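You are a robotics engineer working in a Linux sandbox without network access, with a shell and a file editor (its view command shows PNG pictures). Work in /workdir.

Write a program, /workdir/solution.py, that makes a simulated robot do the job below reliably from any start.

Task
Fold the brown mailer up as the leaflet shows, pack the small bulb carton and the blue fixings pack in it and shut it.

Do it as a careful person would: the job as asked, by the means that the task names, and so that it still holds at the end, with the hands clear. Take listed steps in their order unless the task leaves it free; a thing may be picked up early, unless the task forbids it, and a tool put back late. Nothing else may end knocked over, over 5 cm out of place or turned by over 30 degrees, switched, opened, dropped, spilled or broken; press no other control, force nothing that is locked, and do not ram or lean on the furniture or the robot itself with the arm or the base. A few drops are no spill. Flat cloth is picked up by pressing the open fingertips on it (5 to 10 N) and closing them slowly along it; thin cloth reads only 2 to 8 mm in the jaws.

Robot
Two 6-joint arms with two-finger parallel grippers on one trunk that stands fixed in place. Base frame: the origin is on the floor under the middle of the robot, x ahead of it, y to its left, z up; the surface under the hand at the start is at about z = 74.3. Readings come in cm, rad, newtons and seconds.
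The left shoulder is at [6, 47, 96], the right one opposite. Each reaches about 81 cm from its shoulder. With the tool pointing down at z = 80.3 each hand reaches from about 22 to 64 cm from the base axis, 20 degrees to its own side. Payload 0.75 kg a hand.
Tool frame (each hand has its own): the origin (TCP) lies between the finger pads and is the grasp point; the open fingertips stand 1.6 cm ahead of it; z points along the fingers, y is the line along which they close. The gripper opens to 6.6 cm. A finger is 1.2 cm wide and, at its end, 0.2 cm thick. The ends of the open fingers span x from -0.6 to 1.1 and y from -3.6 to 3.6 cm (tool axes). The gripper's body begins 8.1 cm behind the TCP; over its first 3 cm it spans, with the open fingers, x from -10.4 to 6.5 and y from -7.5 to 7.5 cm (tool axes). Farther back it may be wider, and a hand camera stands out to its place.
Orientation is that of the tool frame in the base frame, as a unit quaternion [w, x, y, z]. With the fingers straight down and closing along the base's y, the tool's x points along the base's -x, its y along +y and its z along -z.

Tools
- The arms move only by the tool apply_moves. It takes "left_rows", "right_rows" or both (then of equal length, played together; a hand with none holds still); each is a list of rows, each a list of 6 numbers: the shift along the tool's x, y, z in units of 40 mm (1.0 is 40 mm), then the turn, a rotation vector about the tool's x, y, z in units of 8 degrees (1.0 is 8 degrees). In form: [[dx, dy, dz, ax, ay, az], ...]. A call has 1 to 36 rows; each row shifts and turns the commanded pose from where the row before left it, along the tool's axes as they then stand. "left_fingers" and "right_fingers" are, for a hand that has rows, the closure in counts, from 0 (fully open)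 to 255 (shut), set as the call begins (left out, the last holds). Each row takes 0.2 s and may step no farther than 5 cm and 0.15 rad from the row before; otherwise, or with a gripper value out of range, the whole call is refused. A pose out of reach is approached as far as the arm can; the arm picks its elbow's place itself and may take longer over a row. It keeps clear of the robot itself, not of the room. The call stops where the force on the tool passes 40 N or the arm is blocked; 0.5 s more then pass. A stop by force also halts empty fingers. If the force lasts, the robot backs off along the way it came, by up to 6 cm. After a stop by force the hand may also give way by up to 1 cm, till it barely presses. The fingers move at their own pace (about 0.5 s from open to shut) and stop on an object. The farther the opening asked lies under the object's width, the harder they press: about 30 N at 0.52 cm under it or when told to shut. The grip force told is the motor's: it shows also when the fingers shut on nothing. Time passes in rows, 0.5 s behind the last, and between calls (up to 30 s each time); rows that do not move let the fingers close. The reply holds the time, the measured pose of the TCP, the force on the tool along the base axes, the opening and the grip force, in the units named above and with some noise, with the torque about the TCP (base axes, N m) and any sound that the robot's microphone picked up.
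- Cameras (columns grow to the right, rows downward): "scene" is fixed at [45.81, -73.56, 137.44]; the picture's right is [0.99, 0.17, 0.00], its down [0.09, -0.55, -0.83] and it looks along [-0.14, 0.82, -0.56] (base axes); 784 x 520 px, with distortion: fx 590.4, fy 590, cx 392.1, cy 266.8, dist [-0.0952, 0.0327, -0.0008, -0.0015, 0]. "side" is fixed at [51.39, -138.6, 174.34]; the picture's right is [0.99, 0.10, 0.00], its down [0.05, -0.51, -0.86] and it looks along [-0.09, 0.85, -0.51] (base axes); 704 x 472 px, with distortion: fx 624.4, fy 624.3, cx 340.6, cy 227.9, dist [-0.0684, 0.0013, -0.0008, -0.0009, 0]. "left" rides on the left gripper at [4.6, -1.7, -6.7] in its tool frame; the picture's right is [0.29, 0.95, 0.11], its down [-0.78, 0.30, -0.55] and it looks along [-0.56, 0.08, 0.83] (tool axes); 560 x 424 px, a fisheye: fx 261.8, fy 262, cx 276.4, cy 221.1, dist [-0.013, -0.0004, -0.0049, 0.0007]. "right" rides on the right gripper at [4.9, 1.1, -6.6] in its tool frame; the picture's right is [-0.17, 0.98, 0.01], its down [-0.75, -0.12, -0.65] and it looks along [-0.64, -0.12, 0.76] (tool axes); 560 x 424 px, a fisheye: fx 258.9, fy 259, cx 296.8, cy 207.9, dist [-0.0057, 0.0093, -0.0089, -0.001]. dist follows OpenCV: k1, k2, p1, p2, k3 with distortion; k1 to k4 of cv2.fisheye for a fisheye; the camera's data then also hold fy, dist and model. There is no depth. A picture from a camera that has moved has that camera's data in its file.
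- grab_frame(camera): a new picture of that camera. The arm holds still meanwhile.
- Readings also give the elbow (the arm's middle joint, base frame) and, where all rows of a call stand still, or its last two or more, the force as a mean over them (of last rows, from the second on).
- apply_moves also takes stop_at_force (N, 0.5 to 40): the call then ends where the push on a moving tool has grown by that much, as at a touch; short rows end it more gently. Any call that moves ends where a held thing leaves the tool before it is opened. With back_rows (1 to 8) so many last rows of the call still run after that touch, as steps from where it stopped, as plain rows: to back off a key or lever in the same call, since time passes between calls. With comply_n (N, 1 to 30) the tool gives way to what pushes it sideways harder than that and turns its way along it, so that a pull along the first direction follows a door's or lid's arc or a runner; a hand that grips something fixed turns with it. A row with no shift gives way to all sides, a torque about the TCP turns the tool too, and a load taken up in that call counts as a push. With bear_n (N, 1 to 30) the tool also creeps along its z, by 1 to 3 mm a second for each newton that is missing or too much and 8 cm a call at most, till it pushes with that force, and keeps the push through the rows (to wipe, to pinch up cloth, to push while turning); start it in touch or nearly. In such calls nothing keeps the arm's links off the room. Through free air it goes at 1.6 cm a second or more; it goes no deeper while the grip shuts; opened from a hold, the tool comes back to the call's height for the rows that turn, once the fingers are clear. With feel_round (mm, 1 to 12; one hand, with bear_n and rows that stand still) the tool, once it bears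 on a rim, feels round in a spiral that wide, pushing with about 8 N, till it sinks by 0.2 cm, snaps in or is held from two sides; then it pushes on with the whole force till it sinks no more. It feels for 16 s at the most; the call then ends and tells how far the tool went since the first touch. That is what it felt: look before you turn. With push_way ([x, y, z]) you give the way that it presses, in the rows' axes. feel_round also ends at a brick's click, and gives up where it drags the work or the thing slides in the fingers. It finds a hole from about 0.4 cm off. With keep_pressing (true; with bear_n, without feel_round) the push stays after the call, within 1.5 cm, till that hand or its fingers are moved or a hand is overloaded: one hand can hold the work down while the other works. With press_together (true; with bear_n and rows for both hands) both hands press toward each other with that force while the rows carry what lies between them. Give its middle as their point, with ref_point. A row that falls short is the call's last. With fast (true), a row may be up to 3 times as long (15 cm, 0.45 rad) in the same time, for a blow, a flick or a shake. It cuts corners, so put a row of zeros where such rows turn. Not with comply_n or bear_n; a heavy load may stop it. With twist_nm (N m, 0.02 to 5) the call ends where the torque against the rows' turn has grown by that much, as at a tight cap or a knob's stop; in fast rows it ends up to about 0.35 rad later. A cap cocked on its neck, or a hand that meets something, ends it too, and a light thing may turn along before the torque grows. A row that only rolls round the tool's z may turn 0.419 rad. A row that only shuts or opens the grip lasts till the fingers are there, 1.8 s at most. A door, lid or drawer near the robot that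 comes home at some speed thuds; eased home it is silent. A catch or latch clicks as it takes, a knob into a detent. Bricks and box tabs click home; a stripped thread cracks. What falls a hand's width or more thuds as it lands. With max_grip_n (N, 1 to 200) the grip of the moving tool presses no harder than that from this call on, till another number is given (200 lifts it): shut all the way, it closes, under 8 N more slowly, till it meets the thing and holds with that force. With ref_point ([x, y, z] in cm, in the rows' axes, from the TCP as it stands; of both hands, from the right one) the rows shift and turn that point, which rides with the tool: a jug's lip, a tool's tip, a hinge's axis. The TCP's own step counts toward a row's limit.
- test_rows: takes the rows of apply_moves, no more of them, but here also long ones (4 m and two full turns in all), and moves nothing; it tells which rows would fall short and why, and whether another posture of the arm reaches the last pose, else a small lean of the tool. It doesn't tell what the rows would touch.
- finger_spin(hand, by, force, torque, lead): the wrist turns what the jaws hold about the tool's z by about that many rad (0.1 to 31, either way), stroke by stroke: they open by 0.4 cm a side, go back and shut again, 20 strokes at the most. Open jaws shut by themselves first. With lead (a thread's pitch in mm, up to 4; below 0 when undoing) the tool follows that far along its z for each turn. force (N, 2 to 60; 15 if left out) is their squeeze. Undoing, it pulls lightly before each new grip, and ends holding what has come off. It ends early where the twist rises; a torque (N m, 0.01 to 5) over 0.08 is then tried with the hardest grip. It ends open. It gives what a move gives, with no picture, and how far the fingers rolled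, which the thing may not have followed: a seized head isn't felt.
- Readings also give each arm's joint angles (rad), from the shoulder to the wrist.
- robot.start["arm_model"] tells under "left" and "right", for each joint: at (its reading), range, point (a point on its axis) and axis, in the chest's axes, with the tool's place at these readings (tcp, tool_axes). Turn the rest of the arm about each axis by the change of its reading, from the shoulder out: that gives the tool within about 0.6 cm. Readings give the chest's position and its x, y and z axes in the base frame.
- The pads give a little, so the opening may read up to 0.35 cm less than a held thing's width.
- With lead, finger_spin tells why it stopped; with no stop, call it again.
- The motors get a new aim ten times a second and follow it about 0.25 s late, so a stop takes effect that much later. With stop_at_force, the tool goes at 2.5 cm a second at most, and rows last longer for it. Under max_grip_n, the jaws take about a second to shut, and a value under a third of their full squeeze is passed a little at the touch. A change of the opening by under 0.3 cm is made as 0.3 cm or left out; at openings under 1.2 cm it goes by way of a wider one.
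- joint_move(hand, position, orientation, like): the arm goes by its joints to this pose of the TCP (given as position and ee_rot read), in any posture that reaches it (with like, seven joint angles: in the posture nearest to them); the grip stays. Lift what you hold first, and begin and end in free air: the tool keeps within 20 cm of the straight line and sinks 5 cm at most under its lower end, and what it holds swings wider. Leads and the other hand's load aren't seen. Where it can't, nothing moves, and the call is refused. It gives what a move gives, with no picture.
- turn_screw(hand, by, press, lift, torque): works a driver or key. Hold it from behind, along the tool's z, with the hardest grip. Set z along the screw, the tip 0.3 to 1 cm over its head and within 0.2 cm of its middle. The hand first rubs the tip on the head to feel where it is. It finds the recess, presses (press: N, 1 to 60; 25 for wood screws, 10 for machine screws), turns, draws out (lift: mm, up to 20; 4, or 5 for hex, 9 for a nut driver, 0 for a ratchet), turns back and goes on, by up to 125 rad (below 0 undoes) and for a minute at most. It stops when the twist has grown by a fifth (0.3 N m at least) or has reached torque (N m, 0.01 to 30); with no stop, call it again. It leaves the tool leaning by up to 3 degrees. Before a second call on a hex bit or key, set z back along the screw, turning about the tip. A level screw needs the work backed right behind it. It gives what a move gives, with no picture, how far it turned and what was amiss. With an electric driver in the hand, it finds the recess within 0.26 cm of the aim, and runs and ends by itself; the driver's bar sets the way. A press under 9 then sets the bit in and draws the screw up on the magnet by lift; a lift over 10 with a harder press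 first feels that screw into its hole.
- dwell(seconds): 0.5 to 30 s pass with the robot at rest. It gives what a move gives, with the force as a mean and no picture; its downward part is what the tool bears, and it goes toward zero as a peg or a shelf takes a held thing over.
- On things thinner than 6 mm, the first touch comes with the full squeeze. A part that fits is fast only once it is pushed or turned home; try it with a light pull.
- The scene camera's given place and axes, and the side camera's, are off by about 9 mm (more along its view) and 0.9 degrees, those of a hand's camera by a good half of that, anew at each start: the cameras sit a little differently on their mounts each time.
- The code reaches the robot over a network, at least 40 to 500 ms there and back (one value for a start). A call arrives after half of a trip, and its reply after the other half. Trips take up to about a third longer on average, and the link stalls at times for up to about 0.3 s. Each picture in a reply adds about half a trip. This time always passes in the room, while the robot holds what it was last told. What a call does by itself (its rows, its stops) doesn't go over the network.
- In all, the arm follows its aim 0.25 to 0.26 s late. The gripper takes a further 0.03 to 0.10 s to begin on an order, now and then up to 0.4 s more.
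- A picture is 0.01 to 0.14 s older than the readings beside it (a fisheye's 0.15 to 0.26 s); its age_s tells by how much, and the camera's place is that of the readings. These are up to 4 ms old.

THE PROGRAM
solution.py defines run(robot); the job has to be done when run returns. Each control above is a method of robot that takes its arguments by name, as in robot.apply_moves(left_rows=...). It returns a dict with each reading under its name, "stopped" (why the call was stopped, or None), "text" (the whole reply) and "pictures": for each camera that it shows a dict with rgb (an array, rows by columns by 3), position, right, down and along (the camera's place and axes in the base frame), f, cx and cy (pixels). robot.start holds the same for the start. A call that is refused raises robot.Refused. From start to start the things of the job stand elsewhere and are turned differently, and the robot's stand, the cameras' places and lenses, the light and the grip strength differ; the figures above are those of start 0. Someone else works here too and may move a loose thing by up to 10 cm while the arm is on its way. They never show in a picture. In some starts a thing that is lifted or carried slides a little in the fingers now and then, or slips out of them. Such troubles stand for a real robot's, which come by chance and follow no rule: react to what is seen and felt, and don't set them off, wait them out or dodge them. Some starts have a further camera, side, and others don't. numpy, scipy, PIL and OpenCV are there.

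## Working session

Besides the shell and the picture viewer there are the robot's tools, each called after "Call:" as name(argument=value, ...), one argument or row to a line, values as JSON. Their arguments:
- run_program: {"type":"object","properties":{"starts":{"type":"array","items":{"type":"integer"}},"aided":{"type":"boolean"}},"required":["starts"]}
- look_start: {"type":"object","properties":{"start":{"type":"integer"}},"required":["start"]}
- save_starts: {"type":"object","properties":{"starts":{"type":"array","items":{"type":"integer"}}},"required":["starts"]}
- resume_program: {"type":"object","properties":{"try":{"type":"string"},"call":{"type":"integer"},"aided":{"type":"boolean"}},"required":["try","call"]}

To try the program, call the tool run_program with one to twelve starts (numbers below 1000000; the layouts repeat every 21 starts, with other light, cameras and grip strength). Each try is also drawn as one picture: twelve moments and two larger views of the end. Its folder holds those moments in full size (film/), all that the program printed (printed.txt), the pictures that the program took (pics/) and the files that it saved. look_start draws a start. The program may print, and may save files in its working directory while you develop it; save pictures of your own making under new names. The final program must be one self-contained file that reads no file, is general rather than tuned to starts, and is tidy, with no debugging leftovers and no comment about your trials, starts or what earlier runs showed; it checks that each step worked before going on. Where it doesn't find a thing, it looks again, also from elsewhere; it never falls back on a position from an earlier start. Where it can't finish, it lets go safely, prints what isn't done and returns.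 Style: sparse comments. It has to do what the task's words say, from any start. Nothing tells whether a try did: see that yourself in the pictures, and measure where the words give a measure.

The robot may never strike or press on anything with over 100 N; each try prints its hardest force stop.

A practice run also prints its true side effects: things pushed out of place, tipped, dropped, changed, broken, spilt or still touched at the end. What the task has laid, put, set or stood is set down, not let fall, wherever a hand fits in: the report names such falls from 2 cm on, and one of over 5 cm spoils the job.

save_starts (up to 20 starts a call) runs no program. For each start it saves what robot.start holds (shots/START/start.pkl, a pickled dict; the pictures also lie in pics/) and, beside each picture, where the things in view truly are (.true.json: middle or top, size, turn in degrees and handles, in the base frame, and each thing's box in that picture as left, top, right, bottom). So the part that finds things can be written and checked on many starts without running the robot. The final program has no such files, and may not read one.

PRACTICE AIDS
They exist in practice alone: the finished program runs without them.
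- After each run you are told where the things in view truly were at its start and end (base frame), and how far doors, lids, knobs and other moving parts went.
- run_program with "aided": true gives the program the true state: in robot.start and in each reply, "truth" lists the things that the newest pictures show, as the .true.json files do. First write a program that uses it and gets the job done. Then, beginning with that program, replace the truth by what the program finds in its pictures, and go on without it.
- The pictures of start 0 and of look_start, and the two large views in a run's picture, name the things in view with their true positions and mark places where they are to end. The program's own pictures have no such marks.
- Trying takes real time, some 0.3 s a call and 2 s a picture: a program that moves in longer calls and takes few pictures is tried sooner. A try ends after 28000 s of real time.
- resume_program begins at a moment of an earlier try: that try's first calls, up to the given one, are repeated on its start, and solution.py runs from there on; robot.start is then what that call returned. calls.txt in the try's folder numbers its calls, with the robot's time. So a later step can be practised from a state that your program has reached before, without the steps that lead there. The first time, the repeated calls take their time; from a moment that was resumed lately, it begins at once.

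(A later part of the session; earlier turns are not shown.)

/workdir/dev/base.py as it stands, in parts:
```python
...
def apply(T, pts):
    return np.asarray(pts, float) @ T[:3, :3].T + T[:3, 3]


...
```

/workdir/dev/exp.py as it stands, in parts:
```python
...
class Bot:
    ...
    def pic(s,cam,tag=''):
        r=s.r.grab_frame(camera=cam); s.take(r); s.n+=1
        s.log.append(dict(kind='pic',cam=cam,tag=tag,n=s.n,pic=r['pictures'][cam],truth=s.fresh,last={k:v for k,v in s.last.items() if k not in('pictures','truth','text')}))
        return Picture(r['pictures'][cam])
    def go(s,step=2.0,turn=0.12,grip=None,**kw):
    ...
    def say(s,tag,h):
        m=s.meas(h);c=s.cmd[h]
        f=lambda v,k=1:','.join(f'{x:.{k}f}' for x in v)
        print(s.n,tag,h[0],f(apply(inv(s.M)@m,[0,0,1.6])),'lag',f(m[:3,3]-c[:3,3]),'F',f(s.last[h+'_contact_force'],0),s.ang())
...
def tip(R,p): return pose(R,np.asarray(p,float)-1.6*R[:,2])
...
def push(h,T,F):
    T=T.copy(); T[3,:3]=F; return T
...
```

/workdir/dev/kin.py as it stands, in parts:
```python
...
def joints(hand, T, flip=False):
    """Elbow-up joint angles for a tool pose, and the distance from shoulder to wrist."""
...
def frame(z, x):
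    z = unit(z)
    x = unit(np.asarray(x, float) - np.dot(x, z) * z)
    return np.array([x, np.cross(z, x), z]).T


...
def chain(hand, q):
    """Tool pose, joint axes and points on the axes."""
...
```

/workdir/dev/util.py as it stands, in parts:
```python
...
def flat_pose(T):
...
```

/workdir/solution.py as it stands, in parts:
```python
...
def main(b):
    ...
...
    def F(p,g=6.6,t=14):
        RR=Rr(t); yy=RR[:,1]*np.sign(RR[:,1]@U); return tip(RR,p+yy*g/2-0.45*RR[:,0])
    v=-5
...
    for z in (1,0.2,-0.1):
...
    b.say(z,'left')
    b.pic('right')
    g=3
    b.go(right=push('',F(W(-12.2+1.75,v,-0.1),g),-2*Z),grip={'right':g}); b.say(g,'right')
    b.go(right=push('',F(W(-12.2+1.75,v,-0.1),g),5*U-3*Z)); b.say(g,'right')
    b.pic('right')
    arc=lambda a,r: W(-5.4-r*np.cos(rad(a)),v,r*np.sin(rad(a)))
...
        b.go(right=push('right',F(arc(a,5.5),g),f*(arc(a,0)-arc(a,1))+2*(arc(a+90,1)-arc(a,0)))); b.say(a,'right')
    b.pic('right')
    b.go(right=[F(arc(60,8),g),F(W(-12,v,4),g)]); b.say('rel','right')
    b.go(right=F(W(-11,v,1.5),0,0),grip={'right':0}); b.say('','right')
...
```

Call:
run_program(
  starts=[7],
  aided=true,
)

```text
start 7: the program ran to its end; ended at 96 s after 40 calls; force stops 0; side effects: spares box is still touched; picture: runs/011_start7/film.png
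truly, at the start (base frame, cm): brown mailer middle [37.5, 1.9, 74.7], turned -97.0 degrees; small bulb carton middle [43.1, -37.7, 76.2], turned -83.0 degrees; brown mailer inside top [37.9, 1.8, 74.9], turned -97.0 degrees; blue fixings pack middle [31.7, 23.7, 75.5], turned -77.0 degrees; brown mailer right inner wall middle [35.4, -16.7, 74.7], turned to 0.0 degrees (shut 90.0, open 0.0); brown mailer right wall top middle [35.8, -13.5, 74.7], turned to 0.0 degrees (shut 90.0, open 0.0); brown mailer right outer wall middle [36.2, -10.3, 74.7], turned to -0.0 degrees (shut 90.0, open 0.0); brown mailer left front ear middle [30.7, 14.1, 74.7], turned to -0.0 degrees (shut 90.0, open 0.0); brown mailer right back ear middle [44.4, -10.3, 74.7], turned to 0.0 degrees (shut 90.0, open 0.0); brown mailer left outer wall middle [38.9, 14.0, 74.7], turned to -0.0 degrees (shut 90.0, open 0.0); brown mailer left wall top middle [39.3, 17.3, 74.7], turned to 0.0 degrees (shut 90.0, open 0.0); brown mailer left inner wall middle [39.7, 20.4, 74.7], turned to 0.0 degrees (shut 90.0, open 0.0); brown mailer right front ear middle [28.1, -8.5, 74.7], turned to -0.0 degrees (shut 90.0, open 0.0); brown mailer front wall middle [29.3, 2.8, 74.7], turned to 0.0 degrees (shut 90.0, open 0.0); brown mailer left back ear middle [46.9, 12.2, 74.7], turned to 0.0 degrees (shut 90.0, open 0.0); brown mailer right lid wing middle [52.8, -10.3, 74.7], turned to 0.0 degrees (shut 90.0, open 0.0)
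truly, at the end (base frame, cm): brown mailer middle [38.1, 1.5, 74.7], turned -96.0 degrees; small bulb carton middle [43.1, -37.7, 76.2], turned -83.0 degrees; brown mailer inside top [38.5, 1.5, 74.9], turned -96.0 degrees; blue fixings pack middle [31.7, 23.7, 75.5], turned -77.0 degrees; brown mailer left outer wall middle [39.5, 13.7, 74.8], turned to 0.0 degrees (shut 90.0, open 0.0); brown mailer front wall middle [29.9, 2.4, 74.8], turned to 0.0 degrees (shut 90.0, open 0.0); brown mailer left wall top middle [39.8, 16.9, 74.8], turned to -0.0 degrees (shut 90.0, open 0.0); brown mailer right front ear middle [28.7, -8.9, 74.8], turned to 0.0 degrees (shut 90.0, open 0.0); brown mailer left front ear middle [31.2, 13.7, 74.8], turned to 0.0 degrees (shut 90.0, open 0.0); brown mailer left back ear middle [47.5, 11.9, 74.8], turned to 0.0 degrees (shut 90.0, open 0.0); brown mailer left inner wall middle [40.2, 20.0, 74.8], turned to -0.0 degrees (shut 90.0, open 0.0); brown mailer back wall middle [46.3, 0.6, 74.8], turned to -0.0 degrees (shut 90.0, open 0.0); brown mailer right outer wall middle [36.7, -10.7, 74.8], turned to -0.0 degrees (shut 90.0, open 0.0); brown mailer right wall top middle [36.3, -13.9, 74.8], turned to 0.0 degrees (shut 90.0, open 0.0); brown mailer left lid wing middle [55.6, 9.9, 74.8], turned to 0.0 degrees (shut 90.0, open 0.0); brown mailer right inner wall middle [36.0, -17.0, 74.8], turned to -0.0 degrees (shut 90.0, open 0.0)
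truly, parts that move: brown mailer right inner wall turns from 90 (shut) to 0 (open) degrees: 0 at the start, 0 to 0 on the way, -0 at the end; brown mailer right wall top turns from 90 (shut) to 0 (open) degrees: 0 at the start, 0 to 0 on the way, 0 at the end; brown mailer right outer wall turns from 90 (shut) to 0 (open) degrees: -0 at the start, -0 to -0 on the way, -0 at the end; brown mailer left front ear turns from 90 (shut) to 0 (open) degrees: -0 at the start, -0 to -0 on the way, 0 at the end; brown mailer right back ear turns from 90 (shut) to 0 (open) degrees: 0 at the start, 0 to 0 on the way, 0 at the end; brown mailer left outer wall turns from 90 (shut) to 0 (open) degrees: -0 at the start, -0 to -0 on the way, 0 at the end; brown mailer left wall top turns from 90 (shut) to 0 (open) degrees: 0 at the start, 0 to 0 on the way, -0 at the end; brown mailer left inner wall turns from 90 (shut) to 0 (open) degrees: 0 at the start, 0 to 0 on the way, -0 at the end
```

```bash
cd /workdir; dev/o -n 5 -w 360 -z 25
```

```text
== runs/011_start7
2 1 r -9.1,-4.3,2.0 lag -0.1,0.2,0.2 F 2,2,2 M[37.5, 1.9, 74.7] -97.0 t0 
3 0.2 r -9.2,-4.3,1.1 lag -0.1,0.2,0.1 F 2,2,3 M[37.7, 1.6, 74.7] -96.0 t0 
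4 -0.1 r -9.1,-4.4,0.8 lag -0.1,0.1,0.1 F 1,1,2 M[37.8, 1.5, 74.7] -96.0 t0 
4 -0.1 l 0.4,7.2,1.3 lag 0.4,-0.3,1.0 F -8,10,19 
6 3 r -9.1,-4.5,0.6 lag -0.1,0.1,0.3 F -2,-6,10 
7 3 r -9.1,-4.5,0.6 lag -0.1,0.1,0.3 F -5,-0,14 
9 8 r -6.9,-5.4,1.4 lag 2.4,-1.1,0.3 F 3,8,-4 
10 15 r -6.9,-5.6,1.8 lag 2.2,-1.2,0.0 F 2,5,-4 
11 25 r -6.9,-5.4,2.7 lag 1.9,-1.0,-0.0 F 0,1,-5 
12 40 r -6.6,-5.3,3.7 lag 1.4,-0.9,-0.2 F -0,-0,-4 
13 55 r -6.1,-5.1,4.8 lag 0.9,-0.7,-0.1 F -0,1,-5 
14 70 r -5.1,-5.0,5.7 lag 0.7,-0.5,0.1 F -0,2,-4 
16 rel r -10.7,-4.6,4.4 lag -0.1,-0.0,0.0 F 1,2,2 
17 r -11.0,-4.6,1.6 lag -0.0,-0.1,0.1 F -3,-9,2 
18 push r -6.9,-4.8,3.1 lag 0.0,-0.3,0.1 F -5,-8,1 
19 rel r -10.1,-4.7,2.0 lag -0.1,-0.2,-0.0 F 5,10,-4 
20 push r -5.1,-4.7,2.9 lag -0.1,-0.2,-0.1 F -5,-8,1 
21 rel r -10.2,-4.6,1.9 lag -0.2,-0.0,-0.1 F 4,10,-4 M[37.9, 1.5, 74.7] -96.0 t0 
22 hold r -5.0,-4.7,3.1 lag -0.0,-0.2,0.1 F -6,-9,1 
23 rel r -10.3,-4.6,1.9 lag -0.3,0.0,-0.1 F 5,10,-4 M[37.9, 1.4, 74.7] -96.0 t0 

24 push r -4.0,-4.5,2.9 lag -1.0,0.2,-0.1 F -11,-16,2 M[38.0, 1.5, 74.7] -96.0 t0 
25 rel r -10.2,-4.6,1.9 lag -0.2,-0.0,-0.1 F 4,9,-3 
26 push r -2.3,-4.7,2.4 lag -0.3,-0.1,-0.1 F -8,-10,1 M[38.1, 1.5, 74.7] -96.0 t0 
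27 rel r -10.1,-4.5,2.0 lag -0.1,0.0,0.0 F 5,11,-3 
28 hold r -2.5,-4.7,2.4 lag -0.5,-0.1,-0.1 F -7,-11,-1 
29 rel r -10.3,-4.5,1.9 lag -0.3,0.0,-0.1 F 4,10,-3 

30 push r -1.6,-4.7,2.0 lag -0.1,-0.1,0.2 F -7,-8,2 
31 rel r -10.3,-4.6,2.1 lag -0.3,0.0,0.1 F 5,10,-4 
32 push r -1.6,-4.6,1.0 lag -0.1,-0.0,-0.0 F -6,-9,2 
33 rel r -10.2,-4.5,2.0 lag -0.2,0.1,-0.0 F 4,7,-4 

5
```

View /workdir/tmp/a.png

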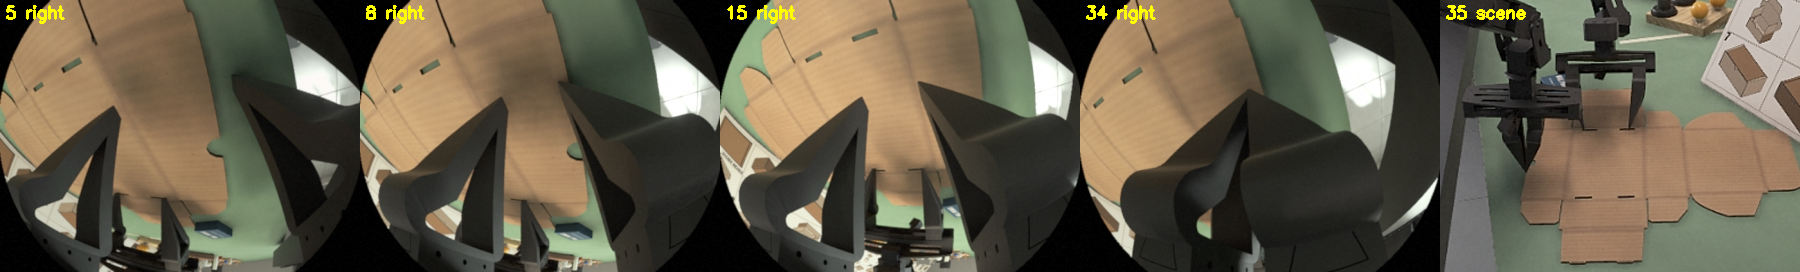

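```bash
cd /workdir; python3 - <<'E'
s=open('solution.py').read()
s=s.replace("    b.say(z,'left')\n","    b.go(right=push('',F(W(-12.2,v,-0.2)),-3*Z)); b.say('down','right')\n").replace("W(-12.2+1.75,v,-0.1)","W(-12.2+1.75,v,-0.25)").replace("v=-5","v=-6")
open('solution.py','w').write(s)
E
```

```text
(no output)
```

Call:
run_program(
  starts=[7],
  aided=true,
)

```text
start 7: the program ran to its end; ended at 98 s after 41 calls; force stops 0; side effects: spares box is still touched; picture: runs/012_start7/film.png
truly, at the start (base frame, cm): brown mailer middle [37.5, 1.9, 74.7], turned -97.0 degrees; small bulb carton middle [43.1, -37.7, 76.2], turned -83.0 degrees; brown mailer inside top [37.9, 1.8, 74.9], turned -97.0 degrees; blue fixings pack middle [31.7, 23.7, 75.5], turned -77.0 degrees; brown mailer right inner wall middle [35.4, -16.7, 74.7], turned to 0.0 degrees (shut 90.0, open 0.0); brown mailer right wall top middle [35.8, -13.5, 74.7], turned to 0.0 degrees (shut 90.0, open 0.0); brown mailer right outer wall middle [36.2, -10.3, 74.7], turned to -0.0 degrees (shut 90.0, open 0.0); brown mailer left front ear middle [30.7, 14.1, 74.7], turned to -0.0 degrees (shut 90.0, open 0.0); brown mailer right back ear middle [44.4, -10.3, 74.7], turned to 0.0 degrees (shut 90.0, open 0.0); brown mailer left outer wall middle [38.9, 14.0, 74.7], turned to -0.0 degrees (shut 90.0, open 0.0); brown mailer left wall top middle [39.3, 17.3, 74.7], turned to 0.0 degrees (shut 90.0, open 0.0); brown mailer left inner wall middle [39.7, 20.4, 74.7], turned to 0.0 degrees (shut 90.0, open 0.0); brown mailer right front ear middle [28.1, -8.5, 74.7], turned to -0.0 degrees (shut 90.0, open 0.0); brown mailer front wall middle [29.3, 2.8, 74.7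], turned to 0.0 degrees (shut 90.0, open 0.0); brown mailer left back ear middle [46.9, 12.2, 74.7], turned to 0.0 degrees (shut 90.0, open 0.0); brown mailer right lid wing middle [52.8, -10.3, 74.7], turned to 0.0 degrees (shut 90.0, open 0.0)
truly, at the end (base frame, cm): brown mailer middle [38.6, 1.5, 74.7], turned -93.0 degrees; small bulb carton middle [43.1, -37.7, 76.2], turned -83.0 degrees; brown mailer inside top [39.0, 1.5, 74.9], turned -93.0 degrees; blue fixings pack middle [31.7, 23.7, 75.5], turned -77.0 degrees; brown mailer left outer wall middle [39.2, 13.7, 74.8], turned to 0.0 degrees (shut 90.0, open 0.0); brown mailer front wall middle [30.4, 1.9, 74.8], turned to 1.3 degrees (shut 90.0, open 0.0); brown mailer left wall top middle [39.4, 17.0, 74.8], turned to -0.0 degrees (shut 90.0, open 0.0); brown mailer right front ear middle [29.9, -9.4, 74.8], turned to -0.0 degrees (shut 90.0, open 0.0); brown mailer left front ear middle [31.0, 13.3, 74.8], turned to 0.0 degrees (shut 90.0, open 0.0); brown mailer left back ear middle [47.4, 12.4, 74.8], turned to 0.0 degrees (shut 90.0, open 0.0); brown mailer left inner wall middle [39.6, 20.1, 74.8], turned to -0.0 degrees (shut 90.0, open 0.0); brown mailer back wall middle [46.9, 1.1, 74.8], turned to -0.0 degrees (shut 90.0, open 0.0); brown mailer right outer wall middle [38.0, -10.7, 74.8], turned to -0.0 degrees (shut 90.0, open 0.0); brown mailer right wall top middle [37.8, -14.0, 74.8], turned to 0.0 degrees (shut 90.0, open 0.0); brown mailer left lid wing middle [55.6, 11.0, 74.8], turned to 0.0 degrees (shut 90.0, open 0.0); brown mailer right inner wall middle [37.7, -17.1, 74.8], turned to -0.0 degrees (shut 90.0, open 0.0)
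truly, parts that move: brown mailer right inner wall turns from 90 (shut) to 0 (open) degrees: 0 at the start, 0 to 0 on the way, -0 at the end; brown mailer right wall top turns from 90 (shut) to 0 (open) degrees: 0 at the start, 0 to 0 on the way, 0 at the end; brown mailer right outer wall turns from 90 (shut) to 0 (open) degrees: -0 at the start, -0 to -0 on the way, -0 at the end; brown mailer left front ear turns from 90 (shut) to 0 (open) degrees: -0 at the start, -0 to -0 on the way, 0 at the end; brown mailer right back ear turns from 90 (shut) to 0 (open) degrees: 0 at the start, 0 to 0 on the way, 0 at the end; brown mailer left outer wall turns from 90 (shut) to 0 (open) degrees: -0 at the start, -0 to -0 on the way, 0 at the end; brown mailer left wall top turns from 90 (shut) to 0 (open) degrees: 0 at the start, 0 to 0 on the way, -0 at the end; brown mailer left inner wall turns from 90 (shut) to 0 (open) degrees: 0 at the start, 0 to 0 on the way, -0 at the end
```

```bash
cd /workdir; dev/o -n 5 -w 360 -z 25
```

```text
== runs/012_start7
2 1 r -9.1,-5.3,2.0 lag -0.1,0.3,0.2 F 2,2,2 M[37.5, 1.9, 74.7] -97.0 t0 
3 0.2 r -9.1,-5.3,1.1 lag -0.1,0.3,0.1 F 1,2,3 M[37.7, 1.6, 74.7] -96.0 t0 
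4 -0.1 r -9.1,-5.4,0.8 lag -0.1,0.1,0.1 F 1,1,2 M[37.8, 1.5, 74.7] -96.0 t0 
5 down r -9.1,-5.4,0.7 lag -0.1,0.1,0.1 F -2,-4,9 M[37.9, 1.5, 74.7] -96.0 t0 
7 3 r -9.7,-5.4,0.3 lag -0.6,0.2,0.2 F -2,-0,13 
8 3 r -9.6,-5.5,0.3 lag -0.6,0.2,0.2 F -7,2,15 
10 8 r -7.1,-6.5,1.3 lag 2.1,-1.1,0.2 F 3,6,-5 M[38.6, 1.5, 74.7] -93.0 t0 F=1
11 15 r -7.1,-6.5,1.7 lag 2.1,-1.2,-0.1 F 2,2,-5 F=1
12 25 r -7.1,-6.3,2.5 lag 1.7,-0.9,-0.2 F 1,0,-3 F=1
13 40 r -6.7,-6.3,3.8 lag 1.4,-0.9,-0.1 F 0,0,-4 F=1
14 55 r -6.1,-6.0,4.7 lag 0.9,-0.6,-0.1 F -1,-0,-5 F=1
15 70 r -5.1,-5.9,5.6 lag 0.7,-0.4,0.1 F 1,0,-5 F=1
17 rel r -10.6,-5.5,4.4 lag -0.0,0.0,0.0 F 0,2,2 F=1
18 r -10.8,-5.7,1.6 lag 0.1,-0.2,0.1 F -4,-8,1 F=1
19 push r -7.1,-5.6,3.0 lag -0.1,-0.1,-0.0 F -4,-8,2 F=1
20 rel r -10.2,-5.6,1.9 lag -0.2,0.0,-0.1 F 4,10,-4 F=1
21 push r -5.0,-5.6,3.0 lag -0.0,-0.0,0.0 F -5,-8,1 F=1
22 rel r -10.2,-5.6,1.9 lag -0.2,-0.0,-0.1 F 5,9,-4 F=1
23 hold r -5.1,-5.6,3.0 lag -0.1,-0.1,-0.0 F -6,-9,2 F=1
24 rel r -10.2,-5.5,1.8 lag -0.2,0.1,-0.2 F 5,10,-4 F=1
F=1
25 push r -3.0,-5.6,3.1 lag -0.0,-0.0,0.1 F -6,-9,1 F=1
26 rel r -10.2,-5.5,1.8 lag -0.2,0.1,-0.2 F 3,10,-4 F=1
27 push r -1.9,-5.6,2.6 lag 0.1,-0.0,0.1 F -6,-8,2 F=1
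28 rel r -10.2,-5.5,2.0 lag -0.2,0.1,-0.0 F 5,10,-4 F=1
29 hold r -2.1,-5.6,2.4 lag -0.1,0.0,-0.1 F -6,-8,1 F=1
30 rel r -10.3,-5.5,2.0 lag -0.3,0.1,0.0 F 5,9,-4 F=1
F=1
31 push r -1.6,-5.6,1.9 lag -0.1,-0.0,0.1 F -6,-8,1 F=1
32 rel r -10.3,-5.5,1.7 lag -0.3,0.1,-0.3 F 5,9,-4 F=1
33 push r -1.5,-5.5,1.1 lag 0.0,0.0,0.1 F -6,-10,2 F=1
34 rel r -10.2,-5.5,1.8 lag -0.2,0.1,-0.2 F 5,11,-4 F=1
F=1
5
```

```bash
cd /workdir; ls; ls dev runs; cat dev/base.py dev/kin.py dev/exp.py dev/head.txt
```

```text
dev
pics
runs
shots
solution.py
start0
tmp
dev:
__pycache__
base.py
exp.py
head.txt
kin.py
o
show.py
util.py

runs:
002_start12
003_start7
004_start7
005_start7
006_start18
006_start6
007_start7
008_start7
009_start7
010_start7
011_start7
012_start7
import numpy as np
import cv2
from scipy.spatial.transform import Rotation as Rot

X, Y, Z = np.eye(3)
HANDS = ("left", "right")
SIDE = {"left": 1.0, "right": -1.0}
rad, deg = np.radians, np.degrees


def unit(v):
    v = np.asarray(v, float)
    return v / np.linalg.norm(v, axis=-1, keepdims=True)


def rotvec(w):
    return cv2.Rodrigues(np.asarray(w, float))[0]


def logrot(R):
    return Rot.from_matrix(R).as_rotvec()


def pose(R=None, p=(0, 0, 0)):
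    T = np.eye(4)
    if R is not None:
        T[:3, :3] = R
    T[:3, 3] = p
    return T


def inv(T):
    return pose(T[:3, :3].T, -T[:3, :3].T @ T[:3, 3])


def apply(T, pts):
    return np.asarray(pts, float) @ T[:3, :3].T + T[:3, 3]


def about(point, axis, angle):
    R = rotvec(np.asarray(axis, float) * angle)
    return pose(R, np.asarray(point, float) - R @ point)


def blend(A, B, t):
    R = A[:3, :3] @ rotvec(t * logrot(A[:3, :3].T @ B[:3, :3]))
    return pose(R, (1 - t) * A[:3, 3] + t * B[:3, 3])


class Picture:
    def __init__(self, data):
        self.rgb = np.ascontiguousarray(data["rgb"], np.uint8)
        axes = np.array([data["right"], data["down"], data["along"]], float).T
        u, _, vt = np.linalg.svd(axes)
        self.T = pose(u @ vt, data["position"])
        self.f = np.array([data["f"], data.get("fy", data["f"])], float)
        self.c = np.array([data["cx"], data["cy"]], float)
        self.k = np.r_[np.asarray(data.get("dist", []), float), np.zeros(5)]
        self.fisheye = data.get("model") == "fisheye"

    def pixels(self, q):
        k = self.k
        if self.fisheye:
            r = np.maximum(np.hypot(q[..., 0], q[..., 1]), 1e-9)
            t = np.arctan2(r, q[..., 2])
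            s = np.minimum(t * t, 1.7)
            d = t * (1 + s * (k[0] + s * (k[1] + s * (k[2] + s * k[3]))))
            return q[..., :2] * (d / r)[..., None] * self.f + self.c
        z = np.maximum(q[..., 2], 1e-3)
        x, y = q[..., 0] / z, q[..., 1] / z
        s = np.minimum(x * x + y * y, 1.5)
        g = 1 + s * (k[0] + s * (k[1] + s * k[4]))
        xd = x * g + 2 * k[2] * x * y + k[3] * (s + 2 * x * x)
        yd = y * g + k[2] * (s + 2 * y * y) + 2 * k[3] * x * y
        return np.stack([xd, yd], -1) * self.f + self.c

    def project(self, pts, T=None):
        return self.pixels(apply(inv(self.T if T is None else T), pts))

    def local_rays(self, px):
        px = np.asarray(px, float).reshape(-1, 2)
        m = (px - self.c) / self.f
        for _ in range(8):
            if self.fisheye:
                t = np.maximum(np.linalg.norm(m, axis=1), 1e-9)
                q = np.c_[m * (np.sin(t) / t)[:, None], np.cos(t)]
            else:
                q = np.c_[m, np.ones(len(m))]
            m = m + (px - self.pixels(q)) / self.f
        return unit(q)

    def rays(self, px):
        return self.local_rays(px) @ self.T[:3, :3].T

    def on_plane(self, px, z):
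        d = self.rays(px)
        return self.T[:3, 3] + d * ((z - self.T[2, 3]) / d[:, 2])[:, None]
from base import *

UPPER, FORE, WRIST, CRANK = 30.59, 30.0, 20.0, 0.1956


def shoulder(hand):
    return np.array([6.0, 47.0 * SIDE[hand], 96.0])


def joints(hand, T, flip=False):
    """Elbow-up joint angles for a tool pose, and the distance from shoulder to wrist."""
    w = T[:3, 3] - WRIST * T[:3, 2] - shoulder(hand)
    far = np.linalg.norm(w)
    d = min(far, UPPER + FORE - 1e-3)
    waist = np.arctan2(w[1], w[0])
    lean = np.arctan2(np.hypot(w[0], w[1]), w[2])
    upper = lean - np.arccos((UPPER ** 2 + d * d - FORE ** 2) / (2 * UPPER * d)) - CRANK
    fore = lean + np.arccos((FORE ** 2 + d * d - UPPER ** 2) / (2 * FORE * d))
    R = (rotvec(Z * waist) @ rotvec(Y * fore)).T @ T[:3, :3]
    s = -1.0 if flip else 1.0
    pitch = s * np.arccos(np.clip(R[2, 2], -1, 1))
    roll = np.arctan2(s * R[1, 2], s * R[0, 2])
    spin = np.arctan2(s * R[2, 1], -s * R[2, 0])
    m = -SIDE[hand]
    return np.array([m * waist, upper, fore - upper, m * roll, pitch, m * spin]), far


def frame(z, x):
    z = unit(z)
    x = unit(np.asarray(x, float) - np.dot(x, z) * z)
    return np.array([x, np.cross(z, x), z]).T


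def read_pose(reply, hand):
    w, x, y, z = reply[hand + "_ee_rot"]
    return pose(Rot.from_quat([x, y, z, w]).as_matrix(), reply[hand + "_position"])


def chain(hand, q):
    """Tool pose, joint axes and points on the axes."""
    m = -SIDE[hand]
    R0 = rotvec(Z * m * q[0])
    elbow = shoulder(hand) + R0 @ rotvec(Y * (q[1] + CRANK)) @ Z * UPPER
    R1 = R0 @ rotvec(Y * (q[1] + q[2]))
    wrist = elbow + R1[:, 2] * FORE
    R2 = R1 @ rotvec(Z * m * q[3])
    R = R2 @ rotvec(Y * q[4]) @ rotvec(Z * m * q[5])
    axes = np.array([m * Z, R0[:, 1], R0[:, 1], m * R1[:, 2], R2[:, 1], m * R[:, 2]])
    points = np.array([shoulder(hand), shoulder(hand), elbow, wrist, wrist, wrist])
    return pose(R, wrist + WRIST * R[:, 2]), axes, points
import sys; sys.path.insert(0,'/workdir/dev')
from util import *
from kin import *
SH={'front wall':'F','back wall':'B','lid':'L','tuck flap':'T'}
for n in ('left','right'):
    for a,b in (('front ear','fe'),('back ear','be'),('outer wall','o'),('wall top','t'),('inner wall','i'),('lid wing','w')): SH[n+' '+a]=n[0]+b
MID=np.array([0,4.5,0,0,0,0])/1000; HALF=np.array([2.5,11,8.5,5,4,5])/1000
class Bot:
    def __init__(s,robot):
        s.r=robot; s.last=robot.start; s.log=[]; s.lastm=''; s.M=np.eye(4); s.T={}
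        s.cmd={h:read_pose(robot.start,h) for h in HANDS}; s.take(robot.start); s.n=0; s.raw={h:pose(np.diag([-1,1,-1.]),T[:3,3]+.65*Z) for h,T in s.cmd.items()}; s.fr={h:np.zeros(6) for h in HANDS}
    def take(s,r):
        s.fresh={t['name']:t for t in r.get('truth',[])}; s.T.update(s.fresh)
    def meas(s,h): return read_pose(s.last,h)
    def ang(s):
        m=s.fresh.get('brown mailer')
        t=f"M{m['centre']} {m['yaw']} t{m['tilt']} " if m else ''
        t,s.lastm=('' if t==s.lastm else t),t
        return t+' '.join(f"{SH[n[13:]]}={t['now']:.0f}" for n,t in sorted(s.fresh.items()) if 'now' in t and 'mailer' in n and abs(t['now'])>0.6)
    def pic(s,cam,tag=''):
        r=s.r.grab_frame(camera=cam); s.take(r); s.n+=1
        s.log.append(dict(kind='pic',cam=cam,tag=tag,n=s.n,pic=r['pictures'][cam],truth=s.fresh,last={k:v for k,v in s.last.items() if k not in('pictures','truth','text')}))
        return Picture(r['pictures'][cam])
    def go(s,step=2.0,turn=0.12,grip=None,**kw):
        paths={h:kw.pop(h) for h in HANDS if h in kw}
        paths={h:([p] if isinstance(p,np.ndarray) and p.ndim==2 else list(p)) for h,p in paths.items()}
        seq={h:[] for h in paths}; cur={h:s.cmd[h] for h in paths}
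        for i in range(max(map(len,paths.values()))):
            tg={h:p[min(i,len(p)-1)] for h,p in paths.items()}
            n=max(1,*[int(np.ceil(max(np.linalg.norm(tg[h][:3,3]-cur[h][:3,3])/step,np.linalg.norm(logrot(cur[h][:3,:3].T@tg[h][:3,:3]))/turn)-1e-6)) for h in paths])
            for h in paths: seq[h]+=[blendf(cur[h],tg[h],(k+1)/n) for k in range(n)]
            cur=tg
        N=len(next(iter(seq.values())))
        for a in range(0,N,36):
            args=dict(kw)
            for h in paths:
                rows=[]
                for T in seq[h][a:a+36]:
                    q=joints(h,T)[0]; s.fr[h]=np.clip(s.fr[h]+(q-joints(h,s.cmd[h])[0])/0.005,-1,1)
                    C=chain(h,q+ff(h,T,q,s.fr[h]))[0]
                    D=inv(s.raw[h])@C; rows.append([*map(float,D[:3,3]/4),*map(float,logrot(D[:3,:3])/rad(8))]); s.cmd[h]=T; s.raw[h]=C
                args[h+'_rows']=rows
                if grip and h in grip: args[h+'_fingers']=int(round(255*(1-grip[h]/6.6)))
            r=s.r.apply_moves(**args); s.last=r; s.take(r); s.n+=1
            s.log.append(dict(kind='move',n=s.n,cmd=dict(s.cmd),raw=dict(s.raw),truth=s.fresh,last={k:v for k,v in r.items() if k not in('pictures','truth')}))
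            extra=[l for l in r['text'].split('\n') if not l.startswith(('time','left_','right_','chest','left joints','right joints','stop'))]
            if extra or r['stopped']: print('   !',s.n,r['stopped'],[e.replace('out of reach, approached as far as the arm can','OOR') for e in extra])
            if r['stopped'] or 'out of reach' in r['text']:
                for h in paths: s.cmd[h]=s.raw[h]=s.meas(h)
                break
        return r
    def settle(s,n=2,**tg):
        for _ in range(n):
            new={}
            for h,T in tg.items():
                m=s.meas(h); c=s.cmd[h]
                new[h]=pose(T[:3,:3]@m[:3,:3].T@c[:3,:3],c[:3,3]+0.8*(T[:3,3]-m[:3,3]))
            s.go(**new)
    def say(s,tag,h):
        m=s.meas(h);c=s.cmd[h]
        f=lambda v,k=1:','.join(f'{x:.{k}f}' for x in v)
        print(s.n,tag,h[0],f(apply(inv(s.M)@m,[0,0,1.6])),'lag',f(m[:3,3]-c[:3,3]),'F',f(s.last[h+'_contact_force'],0),s.ang())
    def dump(s): pickle.dump(s.log,open('log.pkl','wb'))
def out(h,p):
    d=np.asarray(p,float)-shoulder(h); d[2]=0; return unit(d)
def nat(h,p,tilt=0,roll=0):
    o=out(h,p); z=-Z*np.cos(rad(tilt))+o*np.sin(rad(tilt))
    return pose(frame(z,-o-Z*np.sin(rad(tilt)))@rotvec(Z*rad(roll)),p)
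def tip(R,p): return pose(R,np.asarray(p,float)-1.6*R[:,2])
STIFF=np.array([62,240,250,100,140,12.])
def push(h,T,F):
    T=T.copy(); T[3,:3]=F; return T
def clean(T): return pose(T[:3,:3],T[:3,3])
def blendf(A,B,t):
    T=blend(A,B,t); T[3,:3]=(1-t)*A[3,:3]+t*B[3,:3]; return T
def ff(h,T,q,fr):
    _,ax,pt=chain(h,q); g=np.sin(q[1]+.2)*.6+.4*np.sin(q[1]+q[2])-.75
    return np.cross(ax,apply(T,[0,0,1.6])-pt)@T[3,:3]/100/STIFF-np.array([0,17+28*g,6,0,0,0])/1000+fr*np.array([2,13+12*g,7.5,3,4,3])/1000
import sys; sys.path.insert(0,'/workdir/dev')
from exp import *
import contextlib
def run(robot):
    b=Bot(robot)
    with open('out.txt','w',buffering=1) as f, contextlib.redirect_stdout(f):
        try: main(b)
        finally: b.dump()
```

```bash
cd /workdir; cat dev/util.py dev/show.py dev/o; cat solution.py
```

```text
import sys,json,glob,pickle
sys.path.insert(0,'/workdir/dev')
from base import *
np.set_printoptions(precision=2,suppress=True,linewidth=200)
def truth(s):
    T={}
    for f in glob.glob(f'/workdir/shots/{s}/pics/*.true.json'):
        for t in json.load(open(f))['things']: T[t['name']]=t
    return T
CEN={'':(0,0),'back wall':(8.31,0),'front wall':(-8.27,0),'lid':(16.45,0),'tuck flap':(24.27,0)}
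for n,sg in (('left',1),('right',-1)):
    CEN.update({n+' back ear':(8.16,sg*11.355),n+' front ear':(-8.16,sg*11.355),n+' inner wall':(0,sg*18.66),n+' outer wall':(0,sg*12.24),n+' wall top':(0,sg*15.48),n+' lid wing':(16.52,sg*10.33)})
def flat_pose(T):
    A=[];B=[]
    for n,c in CEN.items():
        k=('brown mailer '+n).strip()
        if k in T: A.append(c);B.append(T[k]['centre'][:2])
    A=np.array(A);B=np.array(B);a=A-A.mean(0);b=B-B.mean(0)
    th=np.arctan2((a[:,0]*b[:,1]-a[:,1]*b[:,0]).sum(),(a*b).sum())
    R=rotvec(Z*th); p=B.mean(0)-R[:2,:2]@A.mean(0)
    m=T['brown mailer']; z=(m['centre'][2]-0.15+m['foot_top_z'][0])/2
    return pose(R,[p[0],p[1],z])
def start(s): return pickle.load(open(f'/workdir/shots/{s}/start.pkl','rb'))
def loadpic(path):
    d=json.load(open(path.replace('.png','.json'))); d['rgb']=cv2.imread(path)[:,:,::-1]; return Picture(d)
def rectify(pic,M,ur,vr,ppc,z=0.3):
    u=np.arange(ur[1],ur[0],-1/ppc);v=np.arange(vr[1],vr[0],-1/ppc)
    U,V=np.meshgrid(u,v,indexing='ij')
    px=pic.project(apply(M,np.stack([U,V,0*U+z],-1))).astype(np.float32)
    return cv2.remap(pic.rgb,px[...,0],px[...,1],cv2.INTER_CUBIC)
def save(name,rgb): cv2.imwrite('/workdir/tmp/'+name+'.png',np.ascontiguousarray(rgb[:,:,::-1]))
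def grid(ims,n,w=None):
    if w: ims=[cv2.resize(i,(w,int(w*i.shape[0]/i.shape[1])),interpolation=cv2.INTER_AREA if w<i.shape[1] else cv2.INTER_CUBIC) for i in ims]
    h=max(i.shape[0] for i in ims);w=max(i.shape[1] for i in ims)
    ims=[np.pad(i,((0,h-i.shape[0]),(0,w-i.shape[1]),(0,0))) for i in ims]
    while len(ims)%n: ims.append(np.zeros_like(ims[0]))
    return np.vstack([np.hstack(ims[i:i+n]) for i in range(0,len(ims),n)])
def rundir(n):
    n,_,s=str(n).partition('.')
    if n=='l': n=max(int(d.split('/')[-1].split('_')[0]) for d in glob.glob('/workdir/runs/*'))
    return sorted(d for d in glob.glob(f'/workdir/runs/{int(n):03d}_*') if not s or d.split('/')[-1].split('_')[1]=='start'+s)[0]
def load(n): return pickle.load(open(rundir(n)+'/log.pkl','rb'))
def label(im,t):
    im=im.copy(); cv2.putText(im,str(t),(5,18),0,0.55,(255,255,0),2); return im
from util import *
import argparse
a=argparse.ArgumentParser(); a.add_argument('run'); a.add_argument('-c',default=''); a.add_argument('-t',default=''); a.add_argument('-n',type=int,default=3); a.add_argument('-w',type=int,default=560); a.add_argument('-s',default=':'); a.add_argument('-z',type=float,default=0)
a=a.parse_args()
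L=[e for e in load(a.run) if e['kind']=='pic' and (not a.c or e['cam'] in a.c.split(',')) and any(t in e['tag'] for t in a.t.split(','))]
L=eval('L['+a.s+']') if ':' in a.s else [L[int(i)] for i in a.s.split(',')]
ims=[]
for e in L:
    p=Picture(e['pic']); im=p.rgb
    if a.z and e['cam'] in('scene','side'):
        c=np.array(e['M'][:3,3] if e.get('M') is not None else e['truth'].get('brown mailer',{'centre':[36,0,74]})['centre'])+[2,0,5]
        x,y=p.project(c); r=a.z*p.f[0]/np.linalg.norm(c-p.T[:3,3]); k=a.w/(2*r)
        im=cv2.warpAffine(im,np.array([[k,0,a.w/2-k*x],[0,k,a.w*.378-k*y]]),(a.w,int(a.w*.757)),flags=cv2.INTER_CUBIC)
    im=cv2.resize(im,(a.w,int(a.w*im.shape[0]/im.shape[1])),interpolation=cv2.INTER_AREA if a.w<im.shape[1] else cv2.INTER_CUBIC)
    im=(255*(im/255.)**0.8).astype(np.uint8)
    ims.append(label(im,f"{e['n']} {e['cam']} {e['tag']}"))
save('a',grid(ims,a.n)); print(len(ims))
#!/bin/bash
cd /workdir
n=$(ls runs | tail -1 | cut -d_ -f1)
for d in runs/${n}_*; do echo "== $d"; cat $d/out.txt | tr -s ' ' | cut -c1-260; done
[ -n "$1" ] && python3 dev/show.py l "$@"
true
import sys; sys.path.insert(0,'/workdir/dev')
from exp import *
import contextlib
def run(robot):
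    b=Bot(robot)
    with open('out.txt','w',buffering=1) as f, contextlib.redirect_stdout(f):
        try: main(b)
        finally: b.dump()
def main(b):
    b.M=M=flat_pose(b.T); W=lambda *p: apply(M,p); U,V=M[:3,0],M[:3,1]
    RL=frame(-Z-0.8*V,V)
    def Rr(t): return frame(U*np.sin(rad(t))-Z*np.cos(rad(t)),-V)
    def F(p,g=6.6,t=14):
        RR=Rr(t); yy=RR[:,1]*np.sign(RR[:,1]@U); return tip(RR,p+yy*g/2-0.45*RR[:,0])
    v=-6
    b.go(left=tip(RL,W(0,7.5,4)),right=F(W(-12.2,v,4)),step=3)
    for z in (1,0.2,-0.1):
        b.go(left=tip(RL,W(0,7.5,z+.4)),right=F(W(-12.2,v,z)));  b.say(z,'right')
    b.go(right=push('',F(W(-12.2,v,-0.2)),-3*Z)); b.say('down','right')
    b.pic('right')
    g=3
    b.go(right=push('',F(W(-12.2+1.75,v,-0.25),g),-2*Z),grip={'right':g}); b.say(g,'right')
    b.go(right=push('',F(W(-12.2+1.75,v,-0.25),g),5*U-3*Z)); b.say(g,'right')
    b.pic('right')
    arc=lambda a,r: W(-5.4-r*np.cos(rad(a)),v,r*np.sin(rad(a)))
    for a,f in ((8,6),(15,6),(25,5),(40,4),(55,2),(70,0)):
        b.go(right=push('right',F(arc(a,5.5),g),f*(arc(a,0)-arc(a,1))+2*(arc(a+90,1)-arc(a,0)))); b.say(a,'right')
    b.pic('right')
    b.go(right=[F(arc(60,8),g),F(W(-12,v,4),g)]); b.say('rel','right')
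    b.go(right=F(W(-11,v,1.5),0,0),grip={'right':0}); b.say('','right')
    for u,z in ((-7,3),(-5,3),(-3,3),(-2,2.5),(-1.5,1.8),(-1.5,1.0)):
        b.go(right=F(W(u,v,z),0,0)); b.say('push','right')
        b.go(right=F(W(-10,v,2),0,0)); b.say('rel','right')
        if u in (-5,-2):
            b.go(right=F(W(u,v,z),0,0)); b.r.dwell(seconds=8); b.say('hold','right')
            b.go(right=F(W(-10,v,2),0,0)); b.say('rel','right')
            b.take(b.r.dwell(seconds=8)); print(b.ang())
    b.pic('right'); b.pic('scene')
    b.take(b.r.dwell(seconds=20)); print(b.ang())
```

View /workdir/start0/pics/000_scene.png

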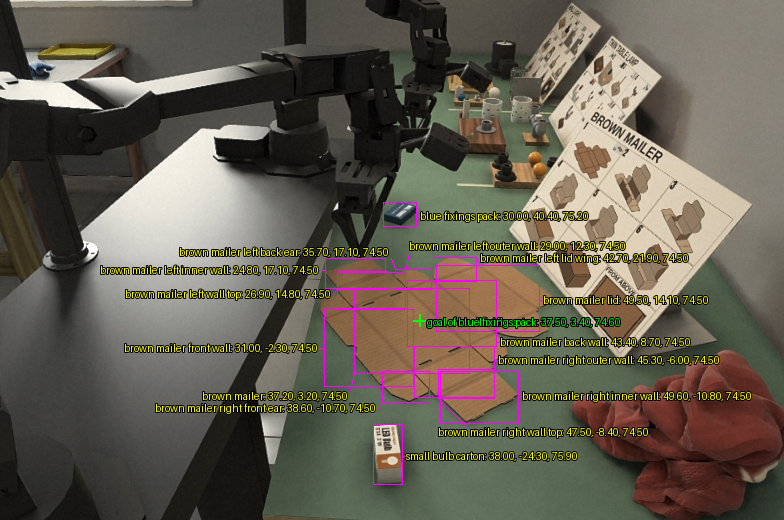

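```bash
cd /workdir; cat dev/head.txt - > solution.py <<'E'
def main(b):
    b.M=M=flat_pose(b.T); W=lambda *p: apply(M,p); U,V=M[:3,0],M[:3,1]
    RL=frame(-Z-0.8*V,V)
    def Rr(t): return frame(U*np.sin(rad(t))-Z*np.cos(rad(t)),V)
    def F(p,g=3,t=14):
        RR=Rr(t); yy=RR[:,1]*np.sign(RR[:,1]@U); return tip(RR,p+yy*g/2-0.45*RR[:,0])
    v=-3.5
    T=F(W(-12,v,4)); q0=joints('right',b.cmd['right'])[0]; q1=joints('right',F(W(-12,v,12)))[0]; print(q0,q1)
    b.go(right=[chain('right',q0+(q1-q0)*t)[0] for t in np.linspace(0,1,8)[1:]],step=3)
    b.go(left=tip(RL,W(0,4,4)),right=T,step=3)
    for z in (1,0.2,-0.1):
        b.go(left=tip(RL,W(0,4,z+.4)),right=F(W(-12,v,z)),step=.5);  b.say(z,'right')
    b.go(right=push('',F(W(-12,v,-0.2)),-1*Z)); b.say('down','right')
    b.pic('right')
    b.go(right=push('',F(W(-11.1,v,-0.2)),4*U),step=.2); b.say('pre','right')
    arc=lambda a,r: W(-5.4-r*np.cos(rad(a)),v,r*np.sin(rad(a)))
    for a,f in ((-1,4),(0,4),(1,4),(2,4),(3,4),(5,4),(8,4),(15,4),(25,4),(40,3),(55,2),(70,0)):
        b.go(right=push('right',F(arc(a,5.7)),f*(arc(a,0)-arc(a,1))),step=.04 if a<6 else .3); b.say(a,'right')
        if a in (0,8): b.pic('right')
    b.pic('right')
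    b.go(right=[F(arc(70,8)),F(W(-13,v,6))]); b.say('rel','right')
    b.go(right=F(W(-13,v,1.0),0,20),grip={'right':0}); b.say('','right')
    b.pic('right'); b.pic('scene')
E
```

```text
(no output)
```

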